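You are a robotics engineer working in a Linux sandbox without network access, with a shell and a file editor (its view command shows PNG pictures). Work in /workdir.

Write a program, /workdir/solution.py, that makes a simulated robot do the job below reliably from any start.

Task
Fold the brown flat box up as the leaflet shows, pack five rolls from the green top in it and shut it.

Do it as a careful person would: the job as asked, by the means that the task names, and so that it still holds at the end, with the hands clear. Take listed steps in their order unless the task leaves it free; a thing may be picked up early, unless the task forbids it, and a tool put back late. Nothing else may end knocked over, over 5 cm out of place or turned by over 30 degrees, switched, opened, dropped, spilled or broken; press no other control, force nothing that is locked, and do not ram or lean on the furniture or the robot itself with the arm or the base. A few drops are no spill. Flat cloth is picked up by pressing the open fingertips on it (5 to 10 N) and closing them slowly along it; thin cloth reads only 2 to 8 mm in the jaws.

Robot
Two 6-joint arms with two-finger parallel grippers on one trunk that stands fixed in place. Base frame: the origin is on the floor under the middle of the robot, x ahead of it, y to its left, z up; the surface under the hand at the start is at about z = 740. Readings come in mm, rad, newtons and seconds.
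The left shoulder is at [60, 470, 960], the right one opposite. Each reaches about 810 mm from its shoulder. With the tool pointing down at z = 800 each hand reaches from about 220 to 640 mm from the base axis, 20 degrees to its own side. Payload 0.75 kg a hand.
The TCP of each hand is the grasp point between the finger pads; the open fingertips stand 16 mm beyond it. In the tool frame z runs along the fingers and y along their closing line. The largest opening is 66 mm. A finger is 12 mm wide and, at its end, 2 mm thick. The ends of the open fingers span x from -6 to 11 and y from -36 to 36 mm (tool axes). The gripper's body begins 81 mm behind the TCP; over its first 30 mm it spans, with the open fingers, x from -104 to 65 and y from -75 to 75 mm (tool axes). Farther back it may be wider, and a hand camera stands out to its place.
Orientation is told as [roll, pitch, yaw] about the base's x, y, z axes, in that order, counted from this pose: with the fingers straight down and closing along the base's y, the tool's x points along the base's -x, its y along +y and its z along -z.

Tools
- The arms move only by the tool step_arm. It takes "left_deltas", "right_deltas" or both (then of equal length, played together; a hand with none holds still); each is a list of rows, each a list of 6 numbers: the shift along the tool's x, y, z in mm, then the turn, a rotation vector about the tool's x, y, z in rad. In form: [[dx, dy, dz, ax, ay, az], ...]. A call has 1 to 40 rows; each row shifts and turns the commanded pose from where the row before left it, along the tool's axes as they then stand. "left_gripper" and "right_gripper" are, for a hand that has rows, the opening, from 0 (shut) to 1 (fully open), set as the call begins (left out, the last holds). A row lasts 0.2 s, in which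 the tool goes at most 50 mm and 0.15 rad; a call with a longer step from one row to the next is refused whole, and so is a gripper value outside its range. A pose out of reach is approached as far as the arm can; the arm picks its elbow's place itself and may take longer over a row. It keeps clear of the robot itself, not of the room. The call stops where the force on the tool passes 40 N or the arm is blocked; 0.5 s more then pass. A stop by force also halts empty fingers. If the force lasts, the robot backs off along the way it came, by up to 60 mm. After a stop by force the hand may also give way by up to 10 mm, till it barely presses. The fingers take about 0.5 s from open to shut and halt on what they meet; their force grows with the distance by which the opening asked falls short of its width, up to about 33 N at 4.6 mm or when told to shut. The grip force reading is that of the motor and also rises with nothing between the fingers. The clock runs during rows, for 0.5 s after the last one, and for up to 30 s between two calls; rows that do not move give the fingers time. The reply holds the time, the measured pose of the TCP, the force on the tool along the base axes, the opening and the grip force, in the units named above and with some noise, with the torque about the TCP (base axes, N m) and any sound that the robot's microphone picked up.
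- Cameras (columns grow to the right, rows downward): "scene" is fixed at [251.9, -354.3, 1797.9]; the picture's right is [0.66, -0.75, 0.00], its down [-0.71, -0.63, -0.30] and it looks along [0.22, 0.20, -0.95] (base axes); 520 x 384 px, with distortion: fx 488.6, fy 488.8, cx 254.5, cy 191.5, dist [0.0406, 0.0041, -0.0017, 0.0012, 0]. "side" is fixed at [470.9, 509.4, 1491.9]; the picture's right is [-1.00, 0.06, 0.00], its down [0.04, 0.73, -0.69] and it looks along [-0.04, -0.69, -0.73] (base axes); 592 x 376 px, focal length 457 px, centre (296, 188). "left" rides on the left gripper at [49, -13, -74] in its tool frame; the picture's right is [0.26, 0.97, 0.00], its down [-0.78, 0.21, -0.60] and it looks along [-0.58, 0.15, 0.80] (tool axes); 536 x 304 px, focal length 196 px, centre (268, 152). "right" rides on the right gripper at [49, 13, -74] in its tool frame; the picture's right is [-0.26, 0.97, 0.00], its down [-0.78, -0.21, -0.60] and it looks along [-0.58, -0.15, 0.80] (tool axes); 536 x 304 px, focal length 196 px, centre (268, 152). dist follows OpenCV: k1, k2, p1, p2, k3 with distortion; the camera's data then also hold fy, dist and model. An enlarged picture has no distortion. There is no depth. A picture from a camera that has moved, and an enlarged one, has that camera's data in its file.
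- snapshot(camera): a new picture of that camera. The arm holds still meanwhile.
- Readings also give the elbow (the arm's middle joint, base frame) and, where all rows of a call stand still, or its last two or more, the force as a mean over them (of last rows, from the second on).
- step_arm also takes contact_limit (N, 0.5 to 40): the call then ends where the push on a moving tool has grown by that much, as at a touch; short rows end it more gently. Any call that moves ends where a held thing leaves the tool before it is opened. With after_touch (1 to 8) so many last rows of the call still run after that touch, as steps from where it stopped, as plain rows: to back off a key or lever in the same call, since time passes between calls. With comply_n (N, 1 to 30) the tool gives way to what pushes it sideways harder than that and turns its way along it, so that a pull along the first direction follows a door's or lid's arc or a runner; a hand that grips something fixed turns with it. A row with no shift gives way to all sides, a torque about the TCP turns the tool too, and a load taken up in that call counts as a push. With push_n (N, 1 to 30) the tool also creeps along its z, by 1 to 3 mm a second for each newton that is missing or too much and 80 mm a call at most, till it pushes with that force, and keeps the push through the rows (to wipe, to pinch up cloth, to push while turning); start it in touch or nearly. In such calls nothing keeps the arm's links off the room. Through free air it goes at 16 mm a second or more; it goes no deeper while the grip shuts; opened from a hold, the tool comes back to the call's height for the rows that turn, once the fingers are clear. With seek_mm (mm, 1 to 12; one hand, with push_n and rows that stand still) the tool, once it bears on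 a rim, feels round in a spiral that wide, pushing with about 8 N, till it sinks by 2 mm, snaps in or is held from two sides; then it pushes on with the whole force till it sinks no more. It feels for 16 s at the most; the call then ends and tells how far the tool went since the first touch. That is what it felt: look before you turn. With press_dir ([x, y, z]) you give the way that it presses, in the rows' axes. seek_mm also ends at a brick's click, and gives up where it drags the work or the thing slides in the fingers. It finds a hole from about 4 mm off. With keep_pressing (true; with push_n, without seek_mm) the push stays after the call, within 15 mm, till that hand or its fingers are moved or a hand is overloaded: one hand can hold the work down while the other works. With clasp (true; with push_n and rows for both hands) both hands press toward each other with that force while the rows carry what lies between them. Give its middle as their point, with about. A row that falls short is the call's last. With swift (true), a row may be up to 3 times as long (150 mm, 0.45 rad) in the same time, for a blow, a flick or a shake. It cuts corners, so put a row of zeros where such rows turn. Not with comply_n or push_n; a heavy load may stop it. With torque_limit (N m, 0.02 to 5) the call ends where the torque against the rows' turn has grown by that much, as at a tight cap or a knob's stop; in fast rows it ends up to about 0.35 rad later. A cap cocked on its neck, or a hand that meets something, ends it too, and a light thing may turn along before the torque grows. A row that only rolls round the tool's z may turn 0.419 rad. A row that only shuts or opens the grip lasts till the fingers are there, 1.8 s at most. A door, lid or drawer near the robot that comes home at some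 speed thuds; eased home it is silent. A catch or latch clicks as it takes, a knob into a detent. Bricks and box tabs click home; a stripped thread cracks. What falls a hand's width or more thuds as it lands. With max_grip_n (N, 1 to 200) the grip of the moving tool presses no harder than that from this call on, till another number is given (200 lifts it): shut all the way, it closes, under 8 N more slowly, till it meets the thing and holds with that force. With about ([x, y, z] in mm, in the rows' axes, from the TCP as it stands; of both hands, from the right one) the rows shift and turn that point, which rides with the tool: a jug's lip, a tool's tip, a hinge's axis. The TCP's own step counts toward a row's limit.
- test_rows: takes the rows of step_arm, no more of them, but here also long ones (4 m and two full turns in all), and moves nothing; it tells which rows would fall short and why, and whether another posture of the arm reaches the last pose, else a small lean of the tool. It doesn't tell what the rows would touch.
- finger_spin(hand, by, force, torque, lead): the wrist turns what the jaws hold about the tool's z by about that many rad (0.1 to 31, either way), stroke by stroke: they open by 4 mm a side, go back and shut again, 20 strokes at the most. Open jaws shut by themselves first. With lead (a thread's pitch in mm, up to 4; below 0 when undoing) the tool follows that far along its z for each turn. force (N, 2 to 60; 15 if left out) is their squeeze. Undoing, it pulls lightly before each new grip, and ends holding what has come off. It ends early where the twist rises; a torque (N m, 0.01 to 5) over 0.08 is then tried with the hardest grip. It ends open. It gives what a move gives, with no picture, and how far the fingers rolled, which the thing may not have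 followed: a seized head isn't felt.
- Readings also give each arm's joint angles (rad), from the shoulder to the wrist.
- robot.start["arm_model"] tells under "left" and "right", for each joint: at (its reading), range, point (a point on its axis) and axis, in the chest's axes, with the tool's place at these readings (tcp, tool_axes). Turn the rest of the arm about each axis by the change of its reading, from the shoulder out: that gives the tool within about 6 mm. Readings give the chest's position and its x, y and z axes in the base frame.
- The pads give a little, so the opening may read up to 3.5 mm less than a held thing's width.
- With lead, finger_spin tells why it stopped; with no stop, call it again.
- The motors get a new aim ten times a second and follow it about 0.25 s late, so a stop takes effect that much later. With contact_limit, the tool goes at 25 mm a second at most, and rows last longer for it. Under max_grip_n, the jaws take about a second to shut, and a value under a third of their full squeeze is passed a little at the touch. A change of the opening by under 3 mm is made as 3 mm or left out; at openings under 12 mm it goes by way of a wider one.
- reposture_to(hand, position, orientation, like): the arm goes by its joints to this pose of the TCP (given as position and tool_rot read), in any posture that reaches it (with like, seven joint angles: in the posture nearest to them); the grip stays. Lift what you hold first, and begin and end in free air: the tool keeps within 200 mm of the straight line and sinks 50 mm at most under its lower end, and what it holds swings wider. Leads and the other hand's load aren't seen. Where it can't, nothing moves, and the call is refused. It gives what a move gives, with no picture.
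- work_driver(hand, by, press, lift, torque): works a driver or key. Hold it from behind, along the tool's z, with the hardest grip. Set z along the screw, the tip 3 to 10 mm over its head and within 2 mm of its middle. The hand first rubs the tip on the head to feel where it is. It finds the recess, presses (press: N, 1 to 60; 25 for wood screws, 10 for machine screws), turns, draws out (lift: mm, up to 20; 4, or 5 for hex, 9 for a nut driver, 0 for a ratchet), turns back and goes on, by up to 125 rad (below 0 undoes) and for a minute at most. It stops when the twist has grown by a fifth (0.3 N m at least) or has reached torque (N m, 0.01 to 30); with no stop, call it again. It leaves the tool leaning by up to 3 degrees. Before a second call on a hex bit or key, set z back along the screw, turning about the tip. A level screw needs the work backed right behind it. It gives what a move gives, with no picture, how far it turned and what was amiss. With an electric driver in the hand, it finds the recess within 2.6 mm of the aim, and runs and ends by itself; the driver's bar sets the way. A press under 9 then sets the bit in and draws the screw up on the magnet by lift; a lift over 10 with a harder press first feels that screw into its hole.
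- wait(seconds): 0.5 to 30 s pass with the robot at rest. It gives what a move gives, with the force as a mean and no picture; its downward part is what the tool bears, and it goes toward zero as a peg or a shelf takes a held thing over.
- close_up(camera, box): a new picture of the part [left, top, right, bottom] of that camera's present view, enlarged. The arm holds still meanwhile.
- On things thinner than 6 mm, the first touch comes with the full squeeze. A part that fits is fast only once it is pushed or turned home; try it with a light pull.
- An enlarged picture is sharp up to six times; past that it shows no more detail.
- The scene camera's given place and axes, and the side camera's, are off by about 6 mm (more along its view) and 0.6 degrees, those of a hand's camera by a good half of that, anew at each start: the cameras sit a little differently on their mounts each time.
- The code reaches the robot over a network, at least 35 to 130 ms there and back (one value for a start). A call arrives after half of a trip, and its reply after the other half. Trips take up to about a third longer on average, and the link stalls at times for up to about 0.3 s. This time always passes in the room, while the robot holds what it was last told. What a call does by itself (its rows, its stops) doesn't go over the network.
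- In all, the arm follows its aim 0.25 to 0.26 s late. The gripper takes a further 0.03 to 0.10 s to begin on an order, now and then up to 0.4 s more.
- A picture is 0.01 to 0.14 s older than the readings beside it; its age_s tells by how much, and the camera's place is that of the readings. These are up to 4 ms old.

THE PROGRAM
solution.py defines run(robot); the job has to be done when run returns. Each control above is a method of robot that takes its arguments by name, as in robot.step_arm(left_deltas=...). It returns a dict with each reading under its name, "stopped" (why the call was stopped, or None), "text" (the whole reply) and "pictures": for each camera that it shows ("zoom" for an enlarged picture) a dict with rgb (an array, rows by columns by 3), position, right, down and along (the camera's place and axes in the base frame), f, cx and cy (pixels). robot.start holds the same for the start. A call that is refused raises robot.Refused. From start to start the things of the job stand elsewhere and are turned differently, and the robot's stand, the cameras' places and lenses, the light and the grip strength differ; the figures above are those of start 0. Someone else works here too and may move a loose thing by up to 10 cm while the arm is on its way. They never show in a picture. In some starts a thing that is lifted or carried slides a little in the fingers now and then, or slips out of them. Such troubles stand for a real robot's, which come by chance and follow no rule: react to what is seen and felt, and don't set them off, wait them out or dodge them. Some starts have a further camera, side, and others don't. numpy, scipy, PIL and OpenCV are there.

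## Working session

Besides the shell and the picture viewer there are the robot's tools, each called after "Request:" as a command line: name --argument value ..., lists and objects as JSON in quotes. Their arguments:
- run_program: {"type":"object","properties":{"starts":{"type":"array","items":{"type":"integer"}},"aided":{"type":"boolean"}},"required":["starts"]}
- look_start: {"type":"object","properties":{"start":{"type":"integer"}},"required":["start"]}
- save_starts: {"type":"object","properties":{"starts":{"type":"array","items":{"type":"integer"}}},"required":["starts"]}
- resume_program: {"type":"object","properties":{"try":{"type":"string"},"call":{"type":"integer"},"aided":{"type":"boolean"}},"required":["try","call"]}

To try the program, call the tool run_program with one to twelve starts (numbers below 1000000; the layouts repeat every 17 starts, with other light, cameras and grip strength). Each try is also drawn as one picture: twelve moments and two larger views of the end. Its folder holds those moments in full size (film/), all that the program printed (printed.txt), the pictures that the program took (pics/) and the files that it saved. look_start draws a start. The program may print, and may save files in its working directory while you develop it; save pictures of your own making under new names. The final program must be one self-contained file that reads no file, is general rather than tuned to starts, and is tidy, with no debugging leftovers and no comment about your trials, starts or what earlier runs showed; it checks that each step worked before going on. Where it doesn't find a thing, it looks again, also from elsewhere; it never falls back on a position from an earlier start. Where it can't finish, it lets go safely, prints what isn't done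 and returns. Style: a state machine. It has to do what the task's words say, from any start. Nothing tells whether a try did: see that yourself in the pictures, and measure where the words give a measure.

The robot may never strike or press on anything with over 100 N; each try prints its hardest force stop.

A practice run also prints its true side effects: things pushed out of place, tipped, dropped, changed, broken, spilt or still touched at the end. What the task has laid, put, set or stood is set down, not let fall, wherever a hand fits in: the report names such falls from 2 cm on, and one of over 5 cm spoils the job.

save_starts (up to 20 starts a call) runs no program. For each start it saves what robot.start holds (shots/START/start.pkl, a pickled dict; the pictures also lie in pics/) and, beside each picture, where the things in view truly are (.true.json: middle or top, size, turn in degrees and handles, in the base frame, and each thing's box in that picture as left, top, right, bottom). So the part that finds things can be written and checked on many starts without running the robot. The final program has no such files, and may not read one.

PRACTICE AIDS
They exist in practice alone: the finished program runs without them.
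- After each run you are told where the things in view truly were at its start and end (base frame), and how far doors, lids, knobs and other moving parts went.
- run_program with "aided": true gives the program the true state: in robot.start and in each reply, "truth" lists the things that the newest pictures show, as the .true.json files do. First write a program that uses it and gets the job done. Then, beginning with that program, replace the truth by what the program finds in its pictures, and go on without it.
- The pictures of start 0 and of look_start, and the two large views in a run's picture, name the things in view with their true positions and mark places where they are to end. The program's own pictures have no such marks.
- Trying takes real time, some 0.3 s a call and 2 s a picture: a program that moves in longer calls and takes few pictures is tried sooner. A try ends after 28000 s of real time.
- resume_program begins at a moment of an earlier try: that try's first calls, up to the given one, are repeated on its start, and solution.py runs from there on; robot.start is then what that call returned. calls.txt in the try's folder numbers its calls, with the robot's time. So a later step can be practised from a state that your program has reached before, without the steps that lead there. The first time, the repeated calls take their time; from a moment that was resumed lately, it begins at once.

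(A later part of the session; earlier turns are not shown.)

```bash
cd /workdir; d=$(ls -d runs/* | tail -1); awk '/MARK front_wall/{f=1} f' $d/log.txt | sed -E 's/ (NBE|FBE)=[0-9-]+//g; s/^([0-9]+) [0-9]+s /\1 /' | cut -c1-165
```

```text
=== MARK front_wall.381 real 112
382 look_at_front:1423 L14 tip -46,125,120 miss -1,1,-4 w66 g0 F12,-16,-2 | FS=70 inner=-1 NFE=88 NS=69 rim=22 box 403 -77 0 
383 SEE left look_at_front:1423 ok clash 0.02 0.8s box 398 -81 -0.2 err [-4.6 -3.7 -0.2] rim=16/22 inner=5/-1/88
384 lift_front:1436 L10 tip 2,191,47 miss 2,1,0 w66 g0 F0,-0,4 | FS=70 inner=-1 NS=69 rim=22 box 403 -78 0 
385 lift_front:1437 L6 tip -1,154,20 miss -1,4,-3 w66 g0 F-9,8,5 | FFE=89 FS=70 inner=-1 NFE=88 rim=22 box 403 -78 0 
386 lift_front:1437 L1 tip 1,150,22 miss 1,0,-0 w66 g0 F-11,8,4 | FFE=89 FS=70 inner=-1 NFE=88 rim=22 box 403 -78 0 
387 lift_front:1440 L34 tip 4,49,84 miss 4,5,-1 w66 g0 F-11,15,4 | FFE=96 FS=70 front=88 inner=3 NFE=96 rim=32 box 403 -78 0 
388 lift_front:1442 L16 tip -0,162,101 miss -0,-0,-2 w66 g0 F11,-10,-6 | FS=70 front=42 inner=2 NS=69 rim=25 box 403 -78 0 
389 look_at_front:1423 L8 tip -45,125,122 miss 0,2,-2 w66 g0 F-10,14,-2 | FS=70 front=42 inner=1 NFE=88 rim=25 box 403 -78 0 
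390 SEE left look_at_front:1423 ok clash 0.02 0.8s box 399 -82 -0.5 err [-3.9 -3.8 -0.5] front=41/42 rim=16/25 inner=11/1/88
=== MARK lock.390 real 126
391 roll_lip_over:1474 L15 tip -32,226,46 miss 3,0,3 w4 g0 F-5,3,5 | FS=70 front=42 inner=1 NS=69 rim=25 box 403 -79 0 
392 unpin:1306 R6 tip -2,-63,99 miss -1,1,0 w46 g0 F-0,-0,-7 | FS=70 front=41 inner=1 NFE=88 NS=69 rim=25 box 402 -78 0 
393 hold_side:1449 R6 tip -112,-24,75 miss 4,1,-0 w49 g0 F8,8,-5 | FFE=89 front=41 inner=1 NFE=88 NS=69 rim=25 box 402 -78 0 
394 hold_side:1451 R3 tip -114,-25,32 miss 1,0,2 w49 g0 F2,-0,4 | FFE=89 front=41 inner=1 NFE=88 NS=69 rim=25 box 402 -78 0 
395 hold_side:1451 R1 tip -115,-23,30 miss 0,2,-0 w49 g0 F1,1,4 | FFE=89 front=41 inner=1 NFE=88 NS=69 rim=25 box 402 -78 0 
396 hold_side:1452 R3 tip -103,-24,31 miss 1,1,1 w2 g21 F-8,-7,4 | front=41 inner=1 NFE=88 NS=92 rim=25 box 407 -78 0 
397 hold_side:1454 R3 tip -103,-24,30 miss 2,1,0 w2 g21 F-2,-1,12 | front=41 inner=1 NFE=88 NS=92 rim=25 box 408 -78 0 
398 roll_lip_over:1477 L2 tip -32,209,20 miss 3,2,0 w4 g0 F-7,6,5 | FFE=89 front=41 inner=1 NFE=88 NS=92 rim=25 box 408 -78 0 
399 roll_lip_over:1477 L1 tip -34,207,19 miss 1,0,-1 w4 g0 F-6,7,5 | FFE=89 front=41 inner=1 NFE=88 NS=92 rim=25 box 408 -78 0 
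400 roll_lip_over:1478 L13 tip -33,152,50 miss 2,1,-1 w4 g0 F-0,2,-7 | FFE=89 front=41 inner=1 NFE=88 NS=92 rim=25 box 408 -78 0 
401 fold_to:1471 L22 tip -33,82,78 miss 2,3,-4 w4 g0 F-7,12,3 | FFE=89 FS=70 front=84 inner=2 NFE=90 NS=92 rim=28 box 408 -78 0 
402 fold_to:1471 L1 tip -35,79,80 miss 0,1,-2 w4 g0 F4,-2,-7 | FFE=89 front=85 inner=2 NFE=90 NS=92 rim=28 box 408 -78 0 
403 fold_to:1471 L8 tip -33,75,61 miss 2,-1,3 w51 g0 F-8,13,7 | FFE=108 FS=72 front=90 inner=10 NFE=90 NS=92 rim=50 box 408 -78 0 
404 fold_to:1471 L1 tip -34,75,61 miss 1,-2,2 w51 g0 F4,-2,9 | FFE=108 FS=72 front=90 inner=10 NFE=90 NS=92 rim=51 box 408 -78 0 
405 fold_to:1471 L3 tip -33,71,53 miss 2,-1,5 w50 g0 F-10,14,10 | FFE=118 FS=77 front=90 inner=11 NFE=90 NS=92 rim=64 box 408 -78 0 
406 fold_to:1471 L1 tip -33,71,52 miss 2,-1,4 w51 g1 F3,-2,12 | FFE=118 FS=78 front=90 inner=12 NFE=90 NS=92 rim=65 box 408 -78 0 
407 let_side_go:1458 R1 tip -102,-24,30 miss 3,1,0 w2 g21 F10,8,-8 | FFE=119 FS=78 front=90 inner=12 NFE=90 NS=92 rim=66 box 408 -78 0 
408 let_side_go:1459 R1 tip -104,-24,30 miss 2,1,1 w30 g0 F6,6,-8 | FFE=119 FS=78 front=90 inner=12 NFE=90 NS=92 rim=66 box 408 -78 0 
409 let_side_go:1460 R2 tip -104,-22,82 miss 2,3,2 w30 g0 F3,2,-6 | FFE=119 FS=78 front=90 inner=12 NFE=90 NS=92 rim=66 box 408 -78 0 
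410 hold_side:1449 R10 tip 113,-24,75 miss -3,1,-0 w48 g0 F-14,-8,2 | FFE=119 FS=79 front=90 inner=12 NFE=90 NS=92 rim=67 box 408 -78 0 
411 hold_side:1451 R3 tip 114,-23,27 miss -1,2,-3 w48 g0 F2,2,3 | FFE=120 FS=79 front=90 inner=12 NFE=90 NS=92 rim=68 box 408 -78 0 
412 hold_side:1451 R1 tip 115,-24,29 miss -1,1,-1 w48 g0 F13,9,-6 | FFE=120 FS=79 front=90 inner=12 NFE=90 NS=88 rim=68 box 408 -78 0 
413 hold_side:1452 R3 tip 107,-25,32 miss 3,-0,2 w2 g21 F16,8,-1 | FFE=90 FS=92 front=90 inner=10 NFE=90 NS=89 rim=76 box 406 -78 -1 
414 let_side_go:1458 R1 tip 105,-25,31 miss -0,0,1 w2 g20 F-12,-7,3 | FFE=90 FS=91 front=90 inner=9 NFE=90 NS=89 rim=79 box 405 -78 -1 
415 let_side_go:1459 R1 tip 105,-25,31 miss 0,0,1 w30 g0 F-12,-6,3 | FFE=90 FS=89 front=90 inner=9 NFE=90 NS=89 rim=80 box 405 -78 -1 
416 let_side_go:1460 R3 tip 108,-24,86 miss 1,1,6 w30 g0 F-1,-0,-6 | FFE=90 FS=89 front=90 inner=9 NFE=90 NS=89 rim=80 box 405 -78 -1 
417 SEE right roll_lip_over:1486 ok clash 0.01 0.1s box 399 -83 -1.0 err [-6. -5. -0.] rim=62/80 inner=20/9
418 roll_lip_over:1491 L3 tip -36,70,41 miss -1,6,-6 w40 g0 F-8,14,7 | FFE=90 FS=90 front=90 inner=11 NFE=90 NS=90 rim=93 box 405 -76 -1 
419 roll_lip_over:1491 L3 tip -35,70,29 miss -0,6,-7 w41 g1 F-6,12,8 | FFE=90 FS=90 front=90 inner=27 NFE=90 NS=90 rim=98 box 405 -76 -1 
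420 roll_lip_over:1491 L3 tip -37,71,19 miss -2,6,-10 w36 g1 F-7,11,7 | FFE=90 FS=90 front=90 inner=44 NFE=90 NS=90 rim=98 box 405 -74 -1 
421 roll_lip_over:1491 L3 tip -39,74,11 miss -4,7,-10 w32 g2 F-7,15,7 | FFE=90 FS=90 front=90 inner=55 NFE=90 NS=90 rim=98 box 405 -73 -1 
422 roll_lip_over:1491 L2 tip -38,72,9 miss -3,3,-6 w27 g20 F-11,19,13 | FFE=90 FS=90 front=90 inner=61 NFE=90 NS=90 rim=97 box 405 -76 -1 
423 roll_lip_over:1491 L2 tip -38,73,9 miss -3,-1,-2 w27 g20 F-10,18,12 | FFE=90 FS=90 front=90 inner=61 NFE=90 NS=90 rim=97 box 405 -76 -1 
424 roll_lip_over:1491 L2 tip -38,75,9 miss -3,-3,-0 w26 g17 F10,-20,-2 | FFE=90 FS=90 front=89 inner=64 NFE=90 NS=90 rim=96 box 405 -75 -1 
425 click_tabs:1504 L2 tip -38,75,9 miss -3,-3,-0 w36 g1 F-1,3,0 | FFE=90 FS=89 front=88 inner=60 NFE=90 NS=89 rim=90 box 405 -70 -2 
426 click_tabs:1505 L3 tip -40,81,19 miss -0,3,-5 w37 g3 F9,-17,-7 | FFE=90 FS=89 front=88 inner=62 NFE=90 NS=89 rim=86 box 402 -63 -2 UP 750 3 
427 click_tabs:1505 L1 tip -41,79,21 miss -1,1,-2 w37 g3 F8,-12,-8 | FFE=90 FS=89 front=88 inner=62 NFE=90 NS=89 rim=86 box 401 -65 -3 UP 751 3 
428 click_tabs:1506 L3 tip -41,78,23 miss -1,0,-0 w22 g20 F5,-8,-6 | FFE=90 FS=89 front=89 inner=78 NFE=90 NS=89 rim=86 box 401 -73 -2 UP 752 3 
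429 click_tabs:1509 L4 tip -46,82,12 miss -6,4,-11 w22 g19 F-7,15,6 | FFE=90 FS=89 front=89 inner=79 NFE=90 NS=89 rim=86 box 398 -68 -1 UP 743 1 
430 click_tabs:1509 L3 tip -46,82,12 miss -6,4,-12 w22 g21 F-7,17,6 | FFE=92 FS=89 front=90 inner=85 NFE=92 NS=89 rim=80 box 398 -69 -1 
431 click_tabs:1509 L3 tip -46,79,15 miss -6,1,-9 w22 g20 F-7,19,10 | FFE=92 FS=89 front=91 inner=89 NFE=92 NS=89 rim=78 box 398 -72 -1 UP 744 2 
432 click_tabs:1509 L3 tip -47,79,11 miss -7,1,-12 w16 g16 F-8,21,7 | FFE=90 FS=88 front=90 inner=110 NFE=90 NS=88 rim=71 box 398 -80 0 
433 click_tabs:1509 L2 tip -47,78,14 miss -7,-0,-9 w16 g21 F-8,22,10 | FFE=90 FS=88 front=90 inner=106 NFE=90 NS=88 rim=74 box 398 -82 -1 UP 743 1 
434 click_tabs:1510 L4 tip -45,80,15 miss -5,2,-8 w8 g20 F8,-18,-7 | FFE=90 FS=89 front=90 inner=105 NFE=90 NS=89 rim=75 box 400 -77 0 UP 748 0 
435 click_tabs:1511 L2 tip -45,80,17 miss -5,2,-6 w40 g0 F5,-13,-5 | FFE=90 FS=88 front=90 inner=102 NFE=90 NS=88 rim=77 box 400 -74 0 
436 click_tabs:1512 L2 tip -42,80,78 miss -2,2,-3 w40 g0 F-2,2,-7 | FFE=90 FS=89 front=90 inner=102 NFE=90 NS=89 rim=77 box 400 -74 0 
437 look_at_front:1423 L8 tip -46,123,123 miss -1,-1,-1 w66 g0 F11,-15,-2 | FFE=90 FS=89 front=90 inner=102 NFE=90 NS=89 rim=77 box 400 -74 0 
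438 SEE left look_at_front:1423 ok clash 0.01 0.8s box 395 -77 -0.9 err [-5.1 -2.9 -0.9] front=90/90 rim=81/77 inner=98/102
439 park:1204 R23 tip -91,-525,240 miss -2,0,-4 w66 g0 F-6,3,-5 | FFE=90 FS=89 front=90 inner=102 NFE=90 NS=89 rim=77 box 400 -74 0 
440 hold_front:1361 L8 tip 38,79,70 miss -2,1,-6 w36 g0 F3,-4,4 | FFE=90 FS=89 front=90 inner=102 NFE=90 NS=89 rim=77 box 400 -74 0 
441 SEE left hold_front:1362 ok clash 0.06 0.1s box 394 -79 -0.7 err [-6.3 -5.  -0.7] rim=82/77 inner=98/102/88
442 hold_front:1363 L5 tip 38,80,10 miss -2,2,-6 w36 g0 F-8,11,4 | FFE=90 FS=89 front=90 inner=102 NFE=90 NS=89 rim=77 box 400 -74 0 
443 hold_front:1363 L1 tip 40,76,13 miss -0,-2,-2 w36 g0 F13,-20,-6 | FFE=90 FS=89 front=90 inner=102 NFE=90 NS=89 rim=77 box 400 -74 0 
444 hold_front:1364 L2 tip 39,76,14 miss -1,-2,-1 w8 g21 F1,-2,0 | FFE=90 FS=89 front=90 inner=103 NFE=90 NS=89 rim=78 box 398 -77 0 
445 click_tabs:1504 L2 tip 39,75,15 miss -1,-3,-1 w36 g0 F10,-14,-6 | FFE=90 FS=89 front=90 inner=101 NFE=90 NS=89 rim=78 box 399 -77 0 
446 click_tabs:1505 L1 tip 39,76,22 miss -1,-2,-1 w36 g0 F11,-18,-6 | FFE=90 FS=89 front=90 inner=101 NFE=90 NS=89 rim=78 box 399 -77 0 
447 click_tabs:1505 L1 tip 40,78,23 miss -0,0,-1 w36 g0 F12,-19,-7 | FFE=90 FS=89 front=90 inner=101 NFE=90 NS=89 rim=78 box 399 -77 0 
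448 click_tabs:1506 L3 tip 41,79,23 miss 1,1,-0 w9 g21 F11,-19,0 | back=-2 FFE=90 FS=89 front=90 inner=100 NFE=90 NS=89 rim=81 box 400 -75 0 UP 746 3 [heard: click, 
449 click_tabs:1510 L2 tip 39,77,23 miss -1,-1,-1 w8 g21 F-10,19,6 | FFE=90 FS=89 front=90 inner=100 NFE=90 NS=89 rim=81 box 398 -76 0 
450 click_tabs:1511 L2 tip 39,78,23 miss -1,-0,-1 w40 g0 F-3,5,0 | FFE=90 FS=89 front=90 inner=98 NFE=90 NS=89 rim=81 box 399 -76 0 
451 click_tabs:1512 L3 tip 41,74,84 miss 1,-4,3 w40 g0 F-2,2,-8 | FFE=90 FS=89 front=90 inner=98 NFE=90 NS=89 rim=81 box 399 -76 0 
452 look_at_front:1423 L8 tip -46,124,124 miss -1,-0,0 w66 g0 F10,-16,-3 | FFE=90 FS=89 front=90 inner=98 NFE=90 NS=89 rim=81 box 399 -76 0 
453 SEE left look_at_front:1423 ok clash 0.01 0.8s box 392 -78 -0.4 err [-6.7 -2.4 -0.4] front=89/90 rim=82/81 inner=98/98/88
=== MARK lid_flaps.453 real 174
SHOT end FFE=90 FS=89 front=90 inner=98 NFE=90 NS=89 rim=81 box 399 -76 0 [[330.0, 215.0, 750.0, 0.0], [398.0, 213.0, 750.0, 0.0], [460.0, 214.0, 750.0, 0.0], [526.0
END real 175 offsets [ 0.1  0.1  0.   0.9  0.3 -0.7] [ 0.5 -0.3  0.8 -2.9  1.1 -1.4]
```

```bash
cd /workdir; wc -l src/*; cat src/1_geometry.py
```

```text
  268 src/1_geometry.py
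  357 src/2_vision.py
  114 src/3_world.py
  229 src/4_rig.py
  189 src/5_moves.py
  689 src/6_job.py
  118 src/dev.py
   17 src/x1.py
 1981 total
"""Folds a flat mailer box, packs five rolls into it and shuts it.

The box's frame has its origin under the middle of the base panel. Its x runs to the "far" side wall and its y to the
front wall. Folds are in degrees from flat, lengths in mm.
"""
import collections
import contextlib
import copy
import math
import re

import cv2
import numpy as np
from scipy.spatial.transform import Rotation


class Setback(Exception):
    """A step did not go as it should."""


# ---------------------------------------------------------------------------------------------------------- frames

DOWN = np.diag([-1.0, 1.0, -1.0])
EX, EY, EZ = np.eye(3)
TABLE_Z = 740.0


def vec(*xs):
    return np.array(xs, float)


def unit(v):
    return np.asarray(v, float) / np.linalg.norm(v)


def sin(degrees):
    return math.sin(math.radians(degrees))


def cos(degrees):
    return math.cos(math.radians(degrees))


def xz(degrees):
    return vec(cos(degrees), 0, sin(degrees))


def bearing(v):
    return math.degrees(math.atan2(v[1], v[0]))


def turn(rotvec):
    return cv2.Rodrigues(np.asarray(rotvec, float))[0]


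def turn_deg(axis, degrees):
    return turn(unit(axis) * math.radians(degrees))


def rotvec_of(rot):
    return Rotation.from_matrix(rot).as_rotvec()


def frame(rot=None, pos=None):
    t = np.eye(4)
    if rot is not None:
        t[:3, :3] = rot
    if pos is not None:
        t[:3, 3] = pos
    return t


def inverse(t):
    return frame(t[:3, :3].T, -t[:3, :3].T @ t[:3, 3])


def apply(t, points):
    return np.asarray(points, float) @ t[:3, :3].T + t[:3, 3]


def about(point, rot):
    point = np.asarray(point, float)
    return frame(rot, point - rot @ point)


def shift(*xyz):
    return frame(pos=vec(*xyz))


def nudge(x):
    return frame(turn(x[3:6]), x[:3])


def on_table(x, y, yaw=0.0):
    return frame(turn(EZ * yaw), vec(x, y, TABLE_Z))


def between(a, b, t):
    return frame(a[:3, :3] @ turn(t * rotvec_of(a[:3, :3].T @ b[:3, :3])), a[:3, 3] + t * (b[:3, 3] - a[:3, 3]))


def apart(a, b):
    """Distance and angle between two poses."""
    d = inverse(a) @ b
    return np.linalg.norm(d[:3, 3]), math.degrees(np.linalg.norm(rotvec_of(d[:3, :3])))


def spaced(poses, step, twist):
    """The path through the poses, without the first, in steps of at most so many mm and rad."""
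    out = []
    for a, b in zip(poses, poses[1:]):
        mm, degrees = apart(a, b)
        n = max(1, math.ceil(max(mm / step, math.radians(degrees) / twist) - 1e-6))
        out += [between(a, b, (i + 1) / n) for i in range(n)]
    return out


# ------------------------------------------------------------------------------------------------------------- box

CARD, HALF = 2.7, 1.35
WALL, RIM, LID = 52.9, 7.0, 153.8
FLAP_LENGTH = {"near side": 53.2, "far side": 53.2, "near wing": 44.7, "far wing": 44.7, "tuck": 45.1, "rim": 57.5}
ROLL_RADIUS, ROLL_HEIGHT, ROLLS = 27.0, 20.0, 5


def mirrored(half):
    return half + [(-x, y) for x, y in reversed(half)]


def make_panels():
    """For each panel of the flat blank: its parent, a point of its crease, the crease's axis and its outline."""
    panels = {
        "base": (None, (0, 0), (1, 0), mirrored([(106.5, -81.6), (106.5, 81.6)])),
        "front": ("base", (0, 81.6), (1, 0), mirrored([(108.0, 81.6), (108.0, 134.5)])),
        "rim": ("front", (0, 134.5), (1, 0), mirrored([(103.8, 134.5), (103.8, 141.5)])),
        "inner": ("rim", (0, 141.5), (1, 0), mirrored([(103.6, 141.5), (100.9, 192.0)])),
        "back": ("base", (0, -81.6), (-1, 0), mirrored([(106.6, -134.4), (106.6, -81.6)])),
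        "lid": ("back", (0, -134.4), (-1, 0), mirrored([(102.6, -288.4), (102.6, -134.4)])),
        "tuck": ("lid", (0, -288.2), (-1, 0), mirrored([(85.8, -333.3), (97.6, -288.2)])),
    }
    wall = [(106.5, -79.0), (159.7, -79.0), (159.7, 79.0), (106.5, 79.0)]
    ear = [(109.7, 78.2), (157.7, 78.2), (157.7, 118.2), (147.7, 137.9), (109.7, 137.9)]
    wing = [(102.2, -280.9), (146.9, -264.1), (146.9, -190.6), (138.1, -173.0), (129.2, -159.5), (120.2, -149.6),
            (111.3, -143.5), (102.2, -141.3)]
    for s, side in ((1, "far"), (-1, "near")):
        panels[side + " side"] = ("base", (s * 106.5, 0), (0, -s), [(s * x, y) for x, y in wall][::s])
        for e, end in ((1, "front"), (-1, "back")):
            outline = [(s * x, e * y) for x, y in ear][::s * e]
            panels[f"{side} {end} ear"] = (side + " side", (0, e * 78.2), (e, 0), outline)
        panels[side + " wing"] = ("lid", (s * 102.2, 0), (0, -s), [(s * x, y) for x, y in wing][::s])
    return panels


PANELS = make_panels()
HINGES = [name for name in PANELS if name != "base"]
CORNERS = {name: np.array([(x, y, z) for z in (-CARD / 2, CARD / 2) for x, y in panel[3]])
           for name, panel in PANELS.items()}


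def panel_frames(folds):
    frames = {"base": shift(0, 0, CARD / 2)}
    for name in HINGES:
        parent, point, axis, _ = PANELS[name]
        frames[name] = frames[parent] @ about(vec(*point, 0), turn(vec(*axis, 0) * math.radians(folds.get(name, 0))))
    return frames


def carried_by(hinges):
    """The panels that move with these hinges."""
    moving = set(hinges)
    for name in HINGES:
        if PANELS[name][0] in moving:
            moving.add(name)
    return moving


def crease_frame(name, along=0.0):
    """A frame on a crease of the flat blank: x points out over the flap, z up."""
    _, point, axis, _ = PANELS[name]
    a = vec(*axis, 0)
    return frame(np.column_stack([np.cross(EZ, a), -a, EZ]), vec(*point, CARD / 2) + np.abs(a) * along)


# ------------------------------------------------------------------------------------------------------------- arm

UPPER, FORE, HAND, CROOK, SHOULDER_STOP = 305.9, 300.0, 199.7, 0.1974, 1.2217
SHOULDER = {"left": vec(60, 470, 960), "right": vec(60, -470, 960)}
OPEN = 66.0
TIP = vec(2.6, 0, 16.0)


def arm_frames(hand, q):
    """Frames of the six links; the last is the TCP."""
    s = 1.0 if hand == "right" else -1.0
    t1 = frame(turn(EZ * s * q[0]), SHOULDER[hand])
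    t2 = t1 @ frame(turn(EY * q[1]))
    t3 = t2 @ shift(UPPER * math.sin(CROOK), 0, UPPER * math.cos(CROOK)) @ frame(turn(EY * q[2]))
    t4 = t3 @ shift(0, 0, FORE) @ frame(turn(EZ * s * q[3]))
    t5 = t4 @ frame(turn(EY * q[4]))
    t6 = t5 @ frame(turn(EZ * s * q[5])) @ shift(0, 0, HAND)
    return t1, t2, t3, t4, t5, t6


def wrist_from_shoulder(hand, tool):
    return tool[:3, 3] - HAND * tool[:3, 2] - SHOULDER[hand]


def joints_for(hand, tool, near=None):
    """Joint angles for a pose of the TCP, or None where it is out of reach."""
    s = 1.0 if hand == "right" else -1.0
    w = wrist_from_shoulder(hand, tool)
    d = np.linalg.norm(w)
    if not 60 < d < UPPER + FORE - 0.5:
        return None
    azimuth = math.atan2(w[1], w[0])
    lean = math.atan2(math.hypot(w[0], w[1]), w[2]) - math.acos((UPPER ** 2 + d * d - FORE ** 2) / (2 * UPPER * d))
    bend = math.pi - math.acos((UPPER ** 2 + FORE ** 2 - d * d) / (2 * UPPER * FORE))
    r = (turn(EZ * azimuth) @ turn(EY * (lean + bend))).T @ tool[:3, :3]
    pitch = math.acos(np.clip(r[2, 2], -1, 1))
    options = []
    for k in (1, -1):
        roll = math.atan2(k * r[1, 2], k * r[0, 2])
        spin = math.atan2(k * r[2, 1], -k * r[2, 0])
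        options.append(vec(s * azimuth, lean - CROOK, bend + CROOK, s * roll, k * pitch, s * spin))
    if near is None:
        return options[0]
    return min(options, key=lambda q: np.abs(q - near)[3:].sum())


def jacobian(hand, q):
    """Shift and turn of the TCP for each radian of each joint."""
    s = 1.0 if hand == "right" else -1.0
    links = arm_frames(hand, q)
    columns = []
    for link, axis in zip(links, (s * EZ, EY, EY, s * EZ, EY, s * EZ)):
        a = link[:3, :3] @ axis
        columns.append(np.concatenate([np.cross(a, links[-1][:3, 3] - link[:3, 3]), a]))
    return np.array(columns).T


def pointing(tip, toward=0.0, tilt=0.0, spin=0.0):
    """The tool with the middle of its fingertips at a point, tilted toward a bearing and spun round its own axis."""
    rot = turn_deg(EZ, toward) @ turn_deg(-EY, tilt) @ turn_deg(EZ, spin) @ DOWN
    return frame(rot, np.asarray(tip, float) - rot @ TIP)


def spare_reach(hand, tool):
    """How much farther the arm could stretch at a pose."""
    w = wrist_from_shoulder(hand, tool)
    d = np.linalg.norm(w)
    short = min(max(math.acos(w[2] / d) - CROOK - SHOULDER_STOP, 0), 1)
    return UPPER * math.cos(short) + math.sqrt(FORE ** 2 - (UPPER * math.sin(short)) ** 2) - d


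def is_handy(hand, tool):
    """Whether the arm reaches a pose with some room and with its wrist bent."""
    return spare_reach(hand, tool) > 12 and joints_for(hand, tool)[4] > 0.15


def within_reach(hand, tool, spare=14.0):
    """The pose, tilted about its fingertips as far as the arm needs to get there."""
    tip = apply(tool, TIP)
    axis = np.cross(tip - SHOULDER[hand], EZ)
    for tilt in range(0, 46):
        tilted = about(tip, turn_deg(axis, tilt)) @ tool
        if spare_reach(hand, tilted) > spare:
            return tilted
    return None
```

```bash
cd /workdir; cat src/3_world.py src/4_rig.py
```

```text
# ----------------------------------------------------------------------------------------------------------- world

PLACE = slice(0, 3)
FOLDS = slice(3, 17)
FIXED_CAMERA = {"scene": slice(17, 23), "side": slice(23, 29)}
JOINT_OFFSET = {"left": slice(29, 35), "right": slice(35, 41)}
PLAY = {"left": slice(41, 47), "right": slice(47, 53)}
MOUNT_TURN = {"left": slice(53, 56), "right": slice(56, 59)}
PLAY_SIGMA = vec(0.6, 0.6, 0.6, 0.002, 0.002, 0.002)


def fold_index(name):
    return FOLDS.start + HINGES.index(name)


class World:
    """Kalman estimate of the box's place and folds, of the arms' joint offsets and of the cameras' mounts."""

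    def __init__(self):
        self.x, sigma = np.zeros(59), np.zeros(59)
        sigma[PLACE], sigma[FOLDS] = (30, 30, 0.1), 0.05
        for part in FIXED_CAMERA.values():
            sigma[part] = (6, 6, 10, 0.01, 0.01, 0.01)
        for hand in SHOULDER:
            sigma[JOINT_OFFSET[hand]] = (0.015, 0.015, 0.02, 0.04, 0.04, 0.04)
            sigma[PLAY[hand]], sigma[MOUNT_TURN[hand]] = PLAY_SIGMA, 0.005
        self.cov = np.diag(sigma ** 2)

    def box(self, x=None):
        return on_table(*(self.x if x is None else x)[PLACE])

    def folds(self, x=None):
        return dict(zip(HINGES, (self.x if x is None else x)[FOLDS]))

    def fold(self, name):
        return self.x[fold_index(name)]

    def reset(self, index, value, sigma):
        self.x[index] = value
        self.cov[index, :] = self.cov[:, index] = 0
        self.cov[index, index] = sigma ** 2

    def expect(self, folds, sigma):
        for name, angle in folds.items():
            self.reset(fold_index(name), angle, sigma)

    def loosen(self, mm, degrees):
        self.cov[PLACE, PLACE] += np.diag(vec(mm, mm, math.radians(degrees)) ** 2)

    def moved_to(self, box):
        self.x[PLACE] = *box[:2, 3], math.radians(bearing(box[:, 0]))
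        self.loosen(8, 3)

    def tool(self, hand, q, x=None):
        return arm_frames(hand, q + (self.x if x is None else x)[JOINT_OFFSET[hand]])[-1]

    def camera(self, view, x=None):
        x = self.x if x is None else x
        if view.name in FIXED_CAMERA:
            return view.given @ nudge(x[FIXED_CAMERA[view.name]])
        return (self.tool(view.name, view.joints, x) @ nudge(x[PLAY[view.name]])
                @ about(TIP, turn(x[MOUNT_TURN[view.name]])) @ view.mount)

    def box_in(self, view, x=None):
        return inverse(self.camera(view, x)) @ self.box(x)

    def fit(self, view, x, reaches, panels):
        """The estimate and its covariance after fitting these panels' outline from x on; None without enough of it."""
        parts = [PLACE, FOLDS] + [table[view.name] for table in (FIXED_CAMERA, JOINT_OFFSET, PLAY, MOUNT_TURN)
                                  if view.name in table]
        steps, prior = np.diag(np.sqrt(np.diag(self.cov)) * 1e-3), np.linalg.inv(self.cov)
        for reach in reaches:
            placed, frames = self.box_in(view, x), panel_frames(self.folds(x))
            outline = Outline(view, placed, frames, reach, panels)
            if outline.count < 12:
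                return None
            misfit, jac = outline.misfit(placed, frames), np.zeros((outline.count, len(x)))
            for part in parts:
                for i in np.flatnonzero(steps.diagonal()[part] > (1e-4 if part is FOLDS else 0)) + part.start:
                    y = x + steps[i]
                    moved = (placed, panel_frames(self.folds(y))) if part is FOLDS else (self.box_in(view, y), frames)
                    jac[:, i] = (outline.misfit(*moved) - misfit) / steps[i, i]
            x, info = robust_step(misfit, jac, x, self.x, prior, max(reach / 4, 0.4), 0.5)
        cov = np.linalg.inv(info)
        return x, (cov + cov.T) / 2

    def see(self, view, options=(), reach=12):
        """Takes in a picture of the box, choosing among the options for unsure folds; tells whether the model fits it."""
        if view.name in PLAY:
            for i, sigma in enumerate(PLAY_SIGMA):
                self.reset(PLAY[view.name].start + i, 0.0, sigma)
        steady = [name for name in PANELS if not options or name not in carried_by(options[0])]
        x = (self.fit(view, self.x, [r for r in (40, 24, 12, 6) if r <= reach], steady) or [self.x])[0]
        trials = []
        for option in likely_folds(view, self.box_in(view, x), self.folds(x), options) if options else [{}]:
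            trial, guess = copy.deepcopy(self), x.copy()
            trial.expect(option, 6.0)
            guess[FOLDS] = np.where([name in option for name in HINGES], trial.x[FOLDS], x[FOLDS])
            fitted = trial.fit(view, guess, (8, 4, 2, 1.5), PANELS)
            if fitted:
                seen = view, self.box_in(view, fitted[0]), panel_frames(self.folds(fitted[0]))
                shown, lacking = edge_support(*seen)
                if outline_clash(*seen) < 0.25 and lacking < 0.4 * shown:
                    surprise = np.minimum(((fitted[0] - self.x)[FOLDS] / 15) ** 2, 10).sum()
                    trials.append((likeness(*seen) - surprise, fitted))
        if not trials:
            return False
        _, fitted = max(trials, key=lambda trial: trial[0])
        self.x, self.cov = fitted
        for name in options[0] if options else ():
            if self.cov[fold_index(name), fold_index(name)] > 9:
                self.expect({name: self.fold(name)}, 3.0)
        view.pose = self.camera(view)
        return True
# ------------------------------------------------------------------------------------------------------------ arms

LEVER = vec(450, 450, 350, 200, 200, 40)
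STIFFNESS = vec(43, 265, 227, 10.4, 37, 10.4) * 1e3
FULL_GRIP = 200


def pose_read(reading, hand):
    rot = Rotation.from_euler("xyz", reading[hand + "_tool_rot"]).as_matrix() @ DOWN
    return frame(rot, reading[hand + "_position"])


def row_of(a, b):
    d = inverse(a) @ b
    return [float(x) for x in (*d[:3, 3], *rotvec_of(d[:3, :3]))]


class Hand:
    """One arm with its gripper and camera. It is led by its joints, ahead of them by what their friction takes."""

    def __init__(self, name, robot, world):
        self.name, self.robot, self.world = name, robot, world
        self.read(robot.start)
        self.learned = {1: np.zeros(6), -1: np.zeros(6)}
        self.taken_at, self.clicks, self.other = None, 0, None
        self.start_here()
        picture = robot.start["pictures"][name]
        self.given_mount, self.fitted_mount = inverse(self.reading) @ View(name, picture).given, None
        self.view(picture)

    def read(self, reading):
        self.reading = pose_read(reading, self.name)
        listed = np.delete(reading[self.name + "_joint angles"], 2)
        q = joints_for(self.name, self.reading, listed)
        self.q = listed if q is None or abs(listed[4]) < 0.1 else q
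        self.width = reading[self.name + "_width"]
        self.force = np.linalg.norm(reading[self.name + "_ft_force"])

    def start_here(self):
        self.sent, self.aim = self.reading, self.q.copy()
        self.way, self.lag, self.run_up, self.press = np.zeros(6), np.zeros(6), np.zeros(6), 0.0

    def drop_plans(self):
        """Forgets what was planned and not played."""
        commanded = joints_for(self.name, self.sent, self.q)
        self.aim, self.press = self.q.copy(), 0.0
        self.lag = np.zeros(6) if commanded is None else np.clip(self.q - commanded, -0.03, 0.03)

    @property
    def pose(self):
        return self.world.tool(self.name, self.q)

    @property
    def goal(self):
        return self.world.tool(self.name, self.aim)

    def joints(self, pose):
        offset = self.world.x[JOINT_OFFSET[self.name]]
        q = joints_for(self.name, pose, self.aim + offset)
        if q is None:
            raise Setback(f"a pose is out of the {self.name} hand's reach")
        return q - offset

    def wrist_turn(self, pose):
        """How far the last joint is turned at a pose; large where it is out of reach."""
        q = joints_for(self.name, pose)
        return 9.0 if q is None else abs(q[5])

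    def friction_lag(self, q, way):
        behind = apply(arm_frames(self.name, q)[-1], vec(0, 0, -90))
        reach = np.linalg.norm((behind - SHOULDER[self.name])[:2])
        forward = vec(-4, -17, -6, -3, -7, -4) * 1e-3 + self.learned[1]
        backward = vec(3, max(12 + 0.1 * (reach - 280), 12), 10, 4, 3, 3) * 1e-3 + self.learned[-1]
        return np.where(way > 0, forward, backward)

    def plan(self, poses, step=30.0, twist=0.11, press=0.0, at=0.0):
        """Commands that carry the tool through true poses, at last pressing down with a point of its closing line."""
        commands, self.run_up = [], np.zeros(6)
        poses = spaced([self.goal] + list(poses), step, twist)
        for pose, push in zip(poses, np.linspace(self.press, press, len(poses) + 1)[1:]):
            q = self.joints(pose)
            dq = q - self.aim
            way = np.where(np.abs(dq) < 1e-6, self.way, np.sign(dq))
            self.run_up = np.where(way == self.way, self.run_up, 0) + np.abs(dq)
            self.lag += np.clip(self.friction_lag(q, way) - self.lag, -8 * np.abs(dq), 8 * np.abs(dq))
            self.aim, self.way = q, way
            wrench = np.concatenate([-push * EZ, np.cross(pose[:3, :3] @ (TIP + at * EY), -push * EZ)])
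            lead = jacobian(self.name, q).T @ wrench / STIFFNESS
            lead[1] *= np.interp(self.lag[1], (-0.01, 0.02), (1.0, 1.35))
            commands.append(arm_frames(self.name, q - self.lag + lead)[-1])
        self.press = press
        return commands

    def correction(self):
        """The next command that takes up what is left of the joints' misses."""
        miss = self.aim - self.q
        for j in np.flatnonzero(np.abs(miss) * LEVER > 0.5):
            way = np.sign(miss[j])
            ahead = self.q[j] - (self.aim[j] - self.lag[j])
            usual = self.friction_lag(self.aim, np.full(6, way))[j]
            if way != self.way[j] or way * (ahead - usual) > 0.004:
                self.lag[j] = usual + way * 0.002
            else:
                self.lag[j] -= 0.8 * miss[j]
            self.way[j] = way
        return arm_frames(self.name, self.aim - self.lag)[-1]

    def send(self, commands, width=None, grip=None):
        """Plays commands, with an opening in mm and a limit on the grip in N."""
        orders = {} if grip is None else {"max_grip_n": grip}
        if width is not None:
            orders[self.name + "_gripper"] = float(np.clip(width / OPEN, 0, 1))
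        while commands:
            commands = spaced([self.sent] + commands, 48, 0.14)
            part, commands = commands[:40], commands[40:]
            orders[self.name + "_deltas"] = [row_of(a, b) for a, b in zip([self.sent] + part, part)]
            reply = self.robot.step_arm(**orders)
            self.read(reply)
            self.sent = part[-1]
            self.clicks += str(reply.get("heard", "")).count("click")
            if any("out of reach" in key for key in reply):
                self.reset_commands(reply)
                raise Setback(f"the {self.name} hand fell short of a pose")
            if reply["stopped"]:
                row, kept = re.search(r"row (\d+)", reply["stopped"]), self.other.sent
                self.other.read(reply)
                self.sent, self.other.sent = self.reading, self.other.reading
                if not ("left the tool" in reply["stopped"] and row) or self.taken_at is not None:
                    self.other.start_here()
                    self.start_here()
                    raise Setback(reply["stopped"])
                commands = part[int(row.group(1)) - 1:] + commands
                if self.other.press or self.other.width < 20:
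                    self.other.send([kept])

    def reset_commands(self, reply):
        """Makes the commanded pose that of the readings again."""
        self.start_here()
        self.read(self.robot.reposture_to(hand=self.name, position=list(reply[self.name + "_position"]),
                                          orientation=list(reply[self.name + "_tool_rot"])))

    def push(self, poses, width=None, grip=None, settle=0, tolerance=1.0, **way):
        """Goes through poses, in touch with something or not, and corrects the last up to `settle` times."""
        self.send(self.plan(poses, **way), width, grip)
        self.settle(settle, tolerance)

    def move(self, poses, width=None, grip=None, settle=0, tolerance=1.0, **way):
        """Goes through poses in free air, and learns from the miss how the joints lag."""
        self.send(self.plan(poses, **way), width, grip)
        for j in np.flatnonzero(self.run_up > 0.02):
            self.learned[int(self.way[j])][j] += 0.4 * np.clip(self.q[j] - self.aim[j], -0.015, 0.015)
        self.settle(settle, tolerance)

    def settle(self, times, tolerance):
        for _ in range(times):
            mm, degrees = apart(self.goal @ shift(*TIP), self.pose @ shift(*TIP))
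            if mm < tolerance and degrees < tolerance / 2:
                return
            self.send([self.correction()])

    def set_width(self, width, rows=2, grip=None):
        self.send([self.sent] * rows, width, grip)

    def travel(self, goal, width=None, above=110.0, then=(), **way):
        """Goes up, across and down to a pose, turning the wrist the way that keeps it off its stops."""
        a, b = self.pose, goal.copy()
        a[2, 3], b[2, 3] = max(a[2, 3], TABLE_Z + above), max(b[2, 3], TABLE_Z + above)
        a, b = (pose if (near := within_reach(self.name, pose, 6)) is None else near for pose in (a, b))
        qa = self.joints(a) + self.world.x[JOINT_OFFSET[self.name]]
        qb = joints_for(self.name, b)
        if qb is None:
            raise Setback(f"a pose is out of the {self.name} hand's reach")
        if abs(qb[3]) > 2:
            qb = joints_for(self.name, b, np.zeros(6))
        path = [frame(arm_frames(self.name, qa + k * (qb - qa))[-1][:3, :3], a[:3, 3] + k * (b - a)[:3, 3])
                for k in np.linspace(0, 1, 7)]
        path = [pose if (near := within_reach(self.name, pose, 5)) is None else near for pose in path]
        grip = FULL_GRIP if self.taken_at is None else None
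        self.move(path + [goal, *then], width, grip, step=45, twist=0.13, **way)

    def view(self, picture):
        view = View(self.name, picture)
        if self.fitted_mount is None and self.width > OPEN - 4:
            self.fitted_mount = fit_mount(view, self.given_mount, self.width)
        q = joints_for(self.name, view.given @ inverse(self.given_mount), self.q)
        view.joints = self.q.copy() if q is None or abs(self.q[4]) < 0.1 else q
        view.mount = self.given_mount if self.fitted_mount is None else self.fitted_mount
        view.pose = self.world.camera(view)
        return view

    def look(self):
        view = self.view(self.robot.snapshot(camera=self.name)["pictures"][self.name])
        view.hide(view.pose @ inverse(view.mount), self.width)
        view.hide(self.other.pose, self.other.width)
        return view


def jaws(base, side, point, roll, width, lean=0.0):
    """Jaws that close along a frame's x, with the inner fingertip at a point and the outer one rolled up."""
    rot = turn_deg(-EY, roll) @ turn_deg(EX, lean) @ np.column_stack([side * EY, side * EX, -EZ])
    return base @ frame(rot, point - rot @ (TIP - side * width / 2 * EY))


class Across:
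    """Poses of a hand whose jaws close across one of the box's creases, in that crease's frame."""

    def __init__(self, hand, name, along=0.0, lean=0.0):
        self.hand, self.local, self.lean = hand, crease_frame(name, along), lean
        turns = {}
        for self.side in (1, -1):
            upright = within_reach(hand.name, self.inner(vec(0, 0, 20), 0, OPEN, 0))
            turns[self.side] = 9.0 if upright is None else hand.wrist_turn(upright)
        self.side = min(turns, key=turns.get)

    @property
    def frame(self):
        return self.hand.world.box() @ self.local

    def inner(self, point, roll, width, lean=None):
        return jaws(self.frame, self.side, point, roll, width, self.lean if lean is None else lean)

    def middle(self, point, roll, width, lean=None):
        return self.inner(point - width / 2 * xz(roll), roll, width, lean)

    def outer(self, point, roll, width=OPEN, lean=None):
        return self.inner(point - width * xz(roll), roll, width, lean)

    def inner_tip(self):
        return apply(inverse(self.frame) @ self.hand.pose, TIP - self.side * self.hand.width / 2 * EY)
```

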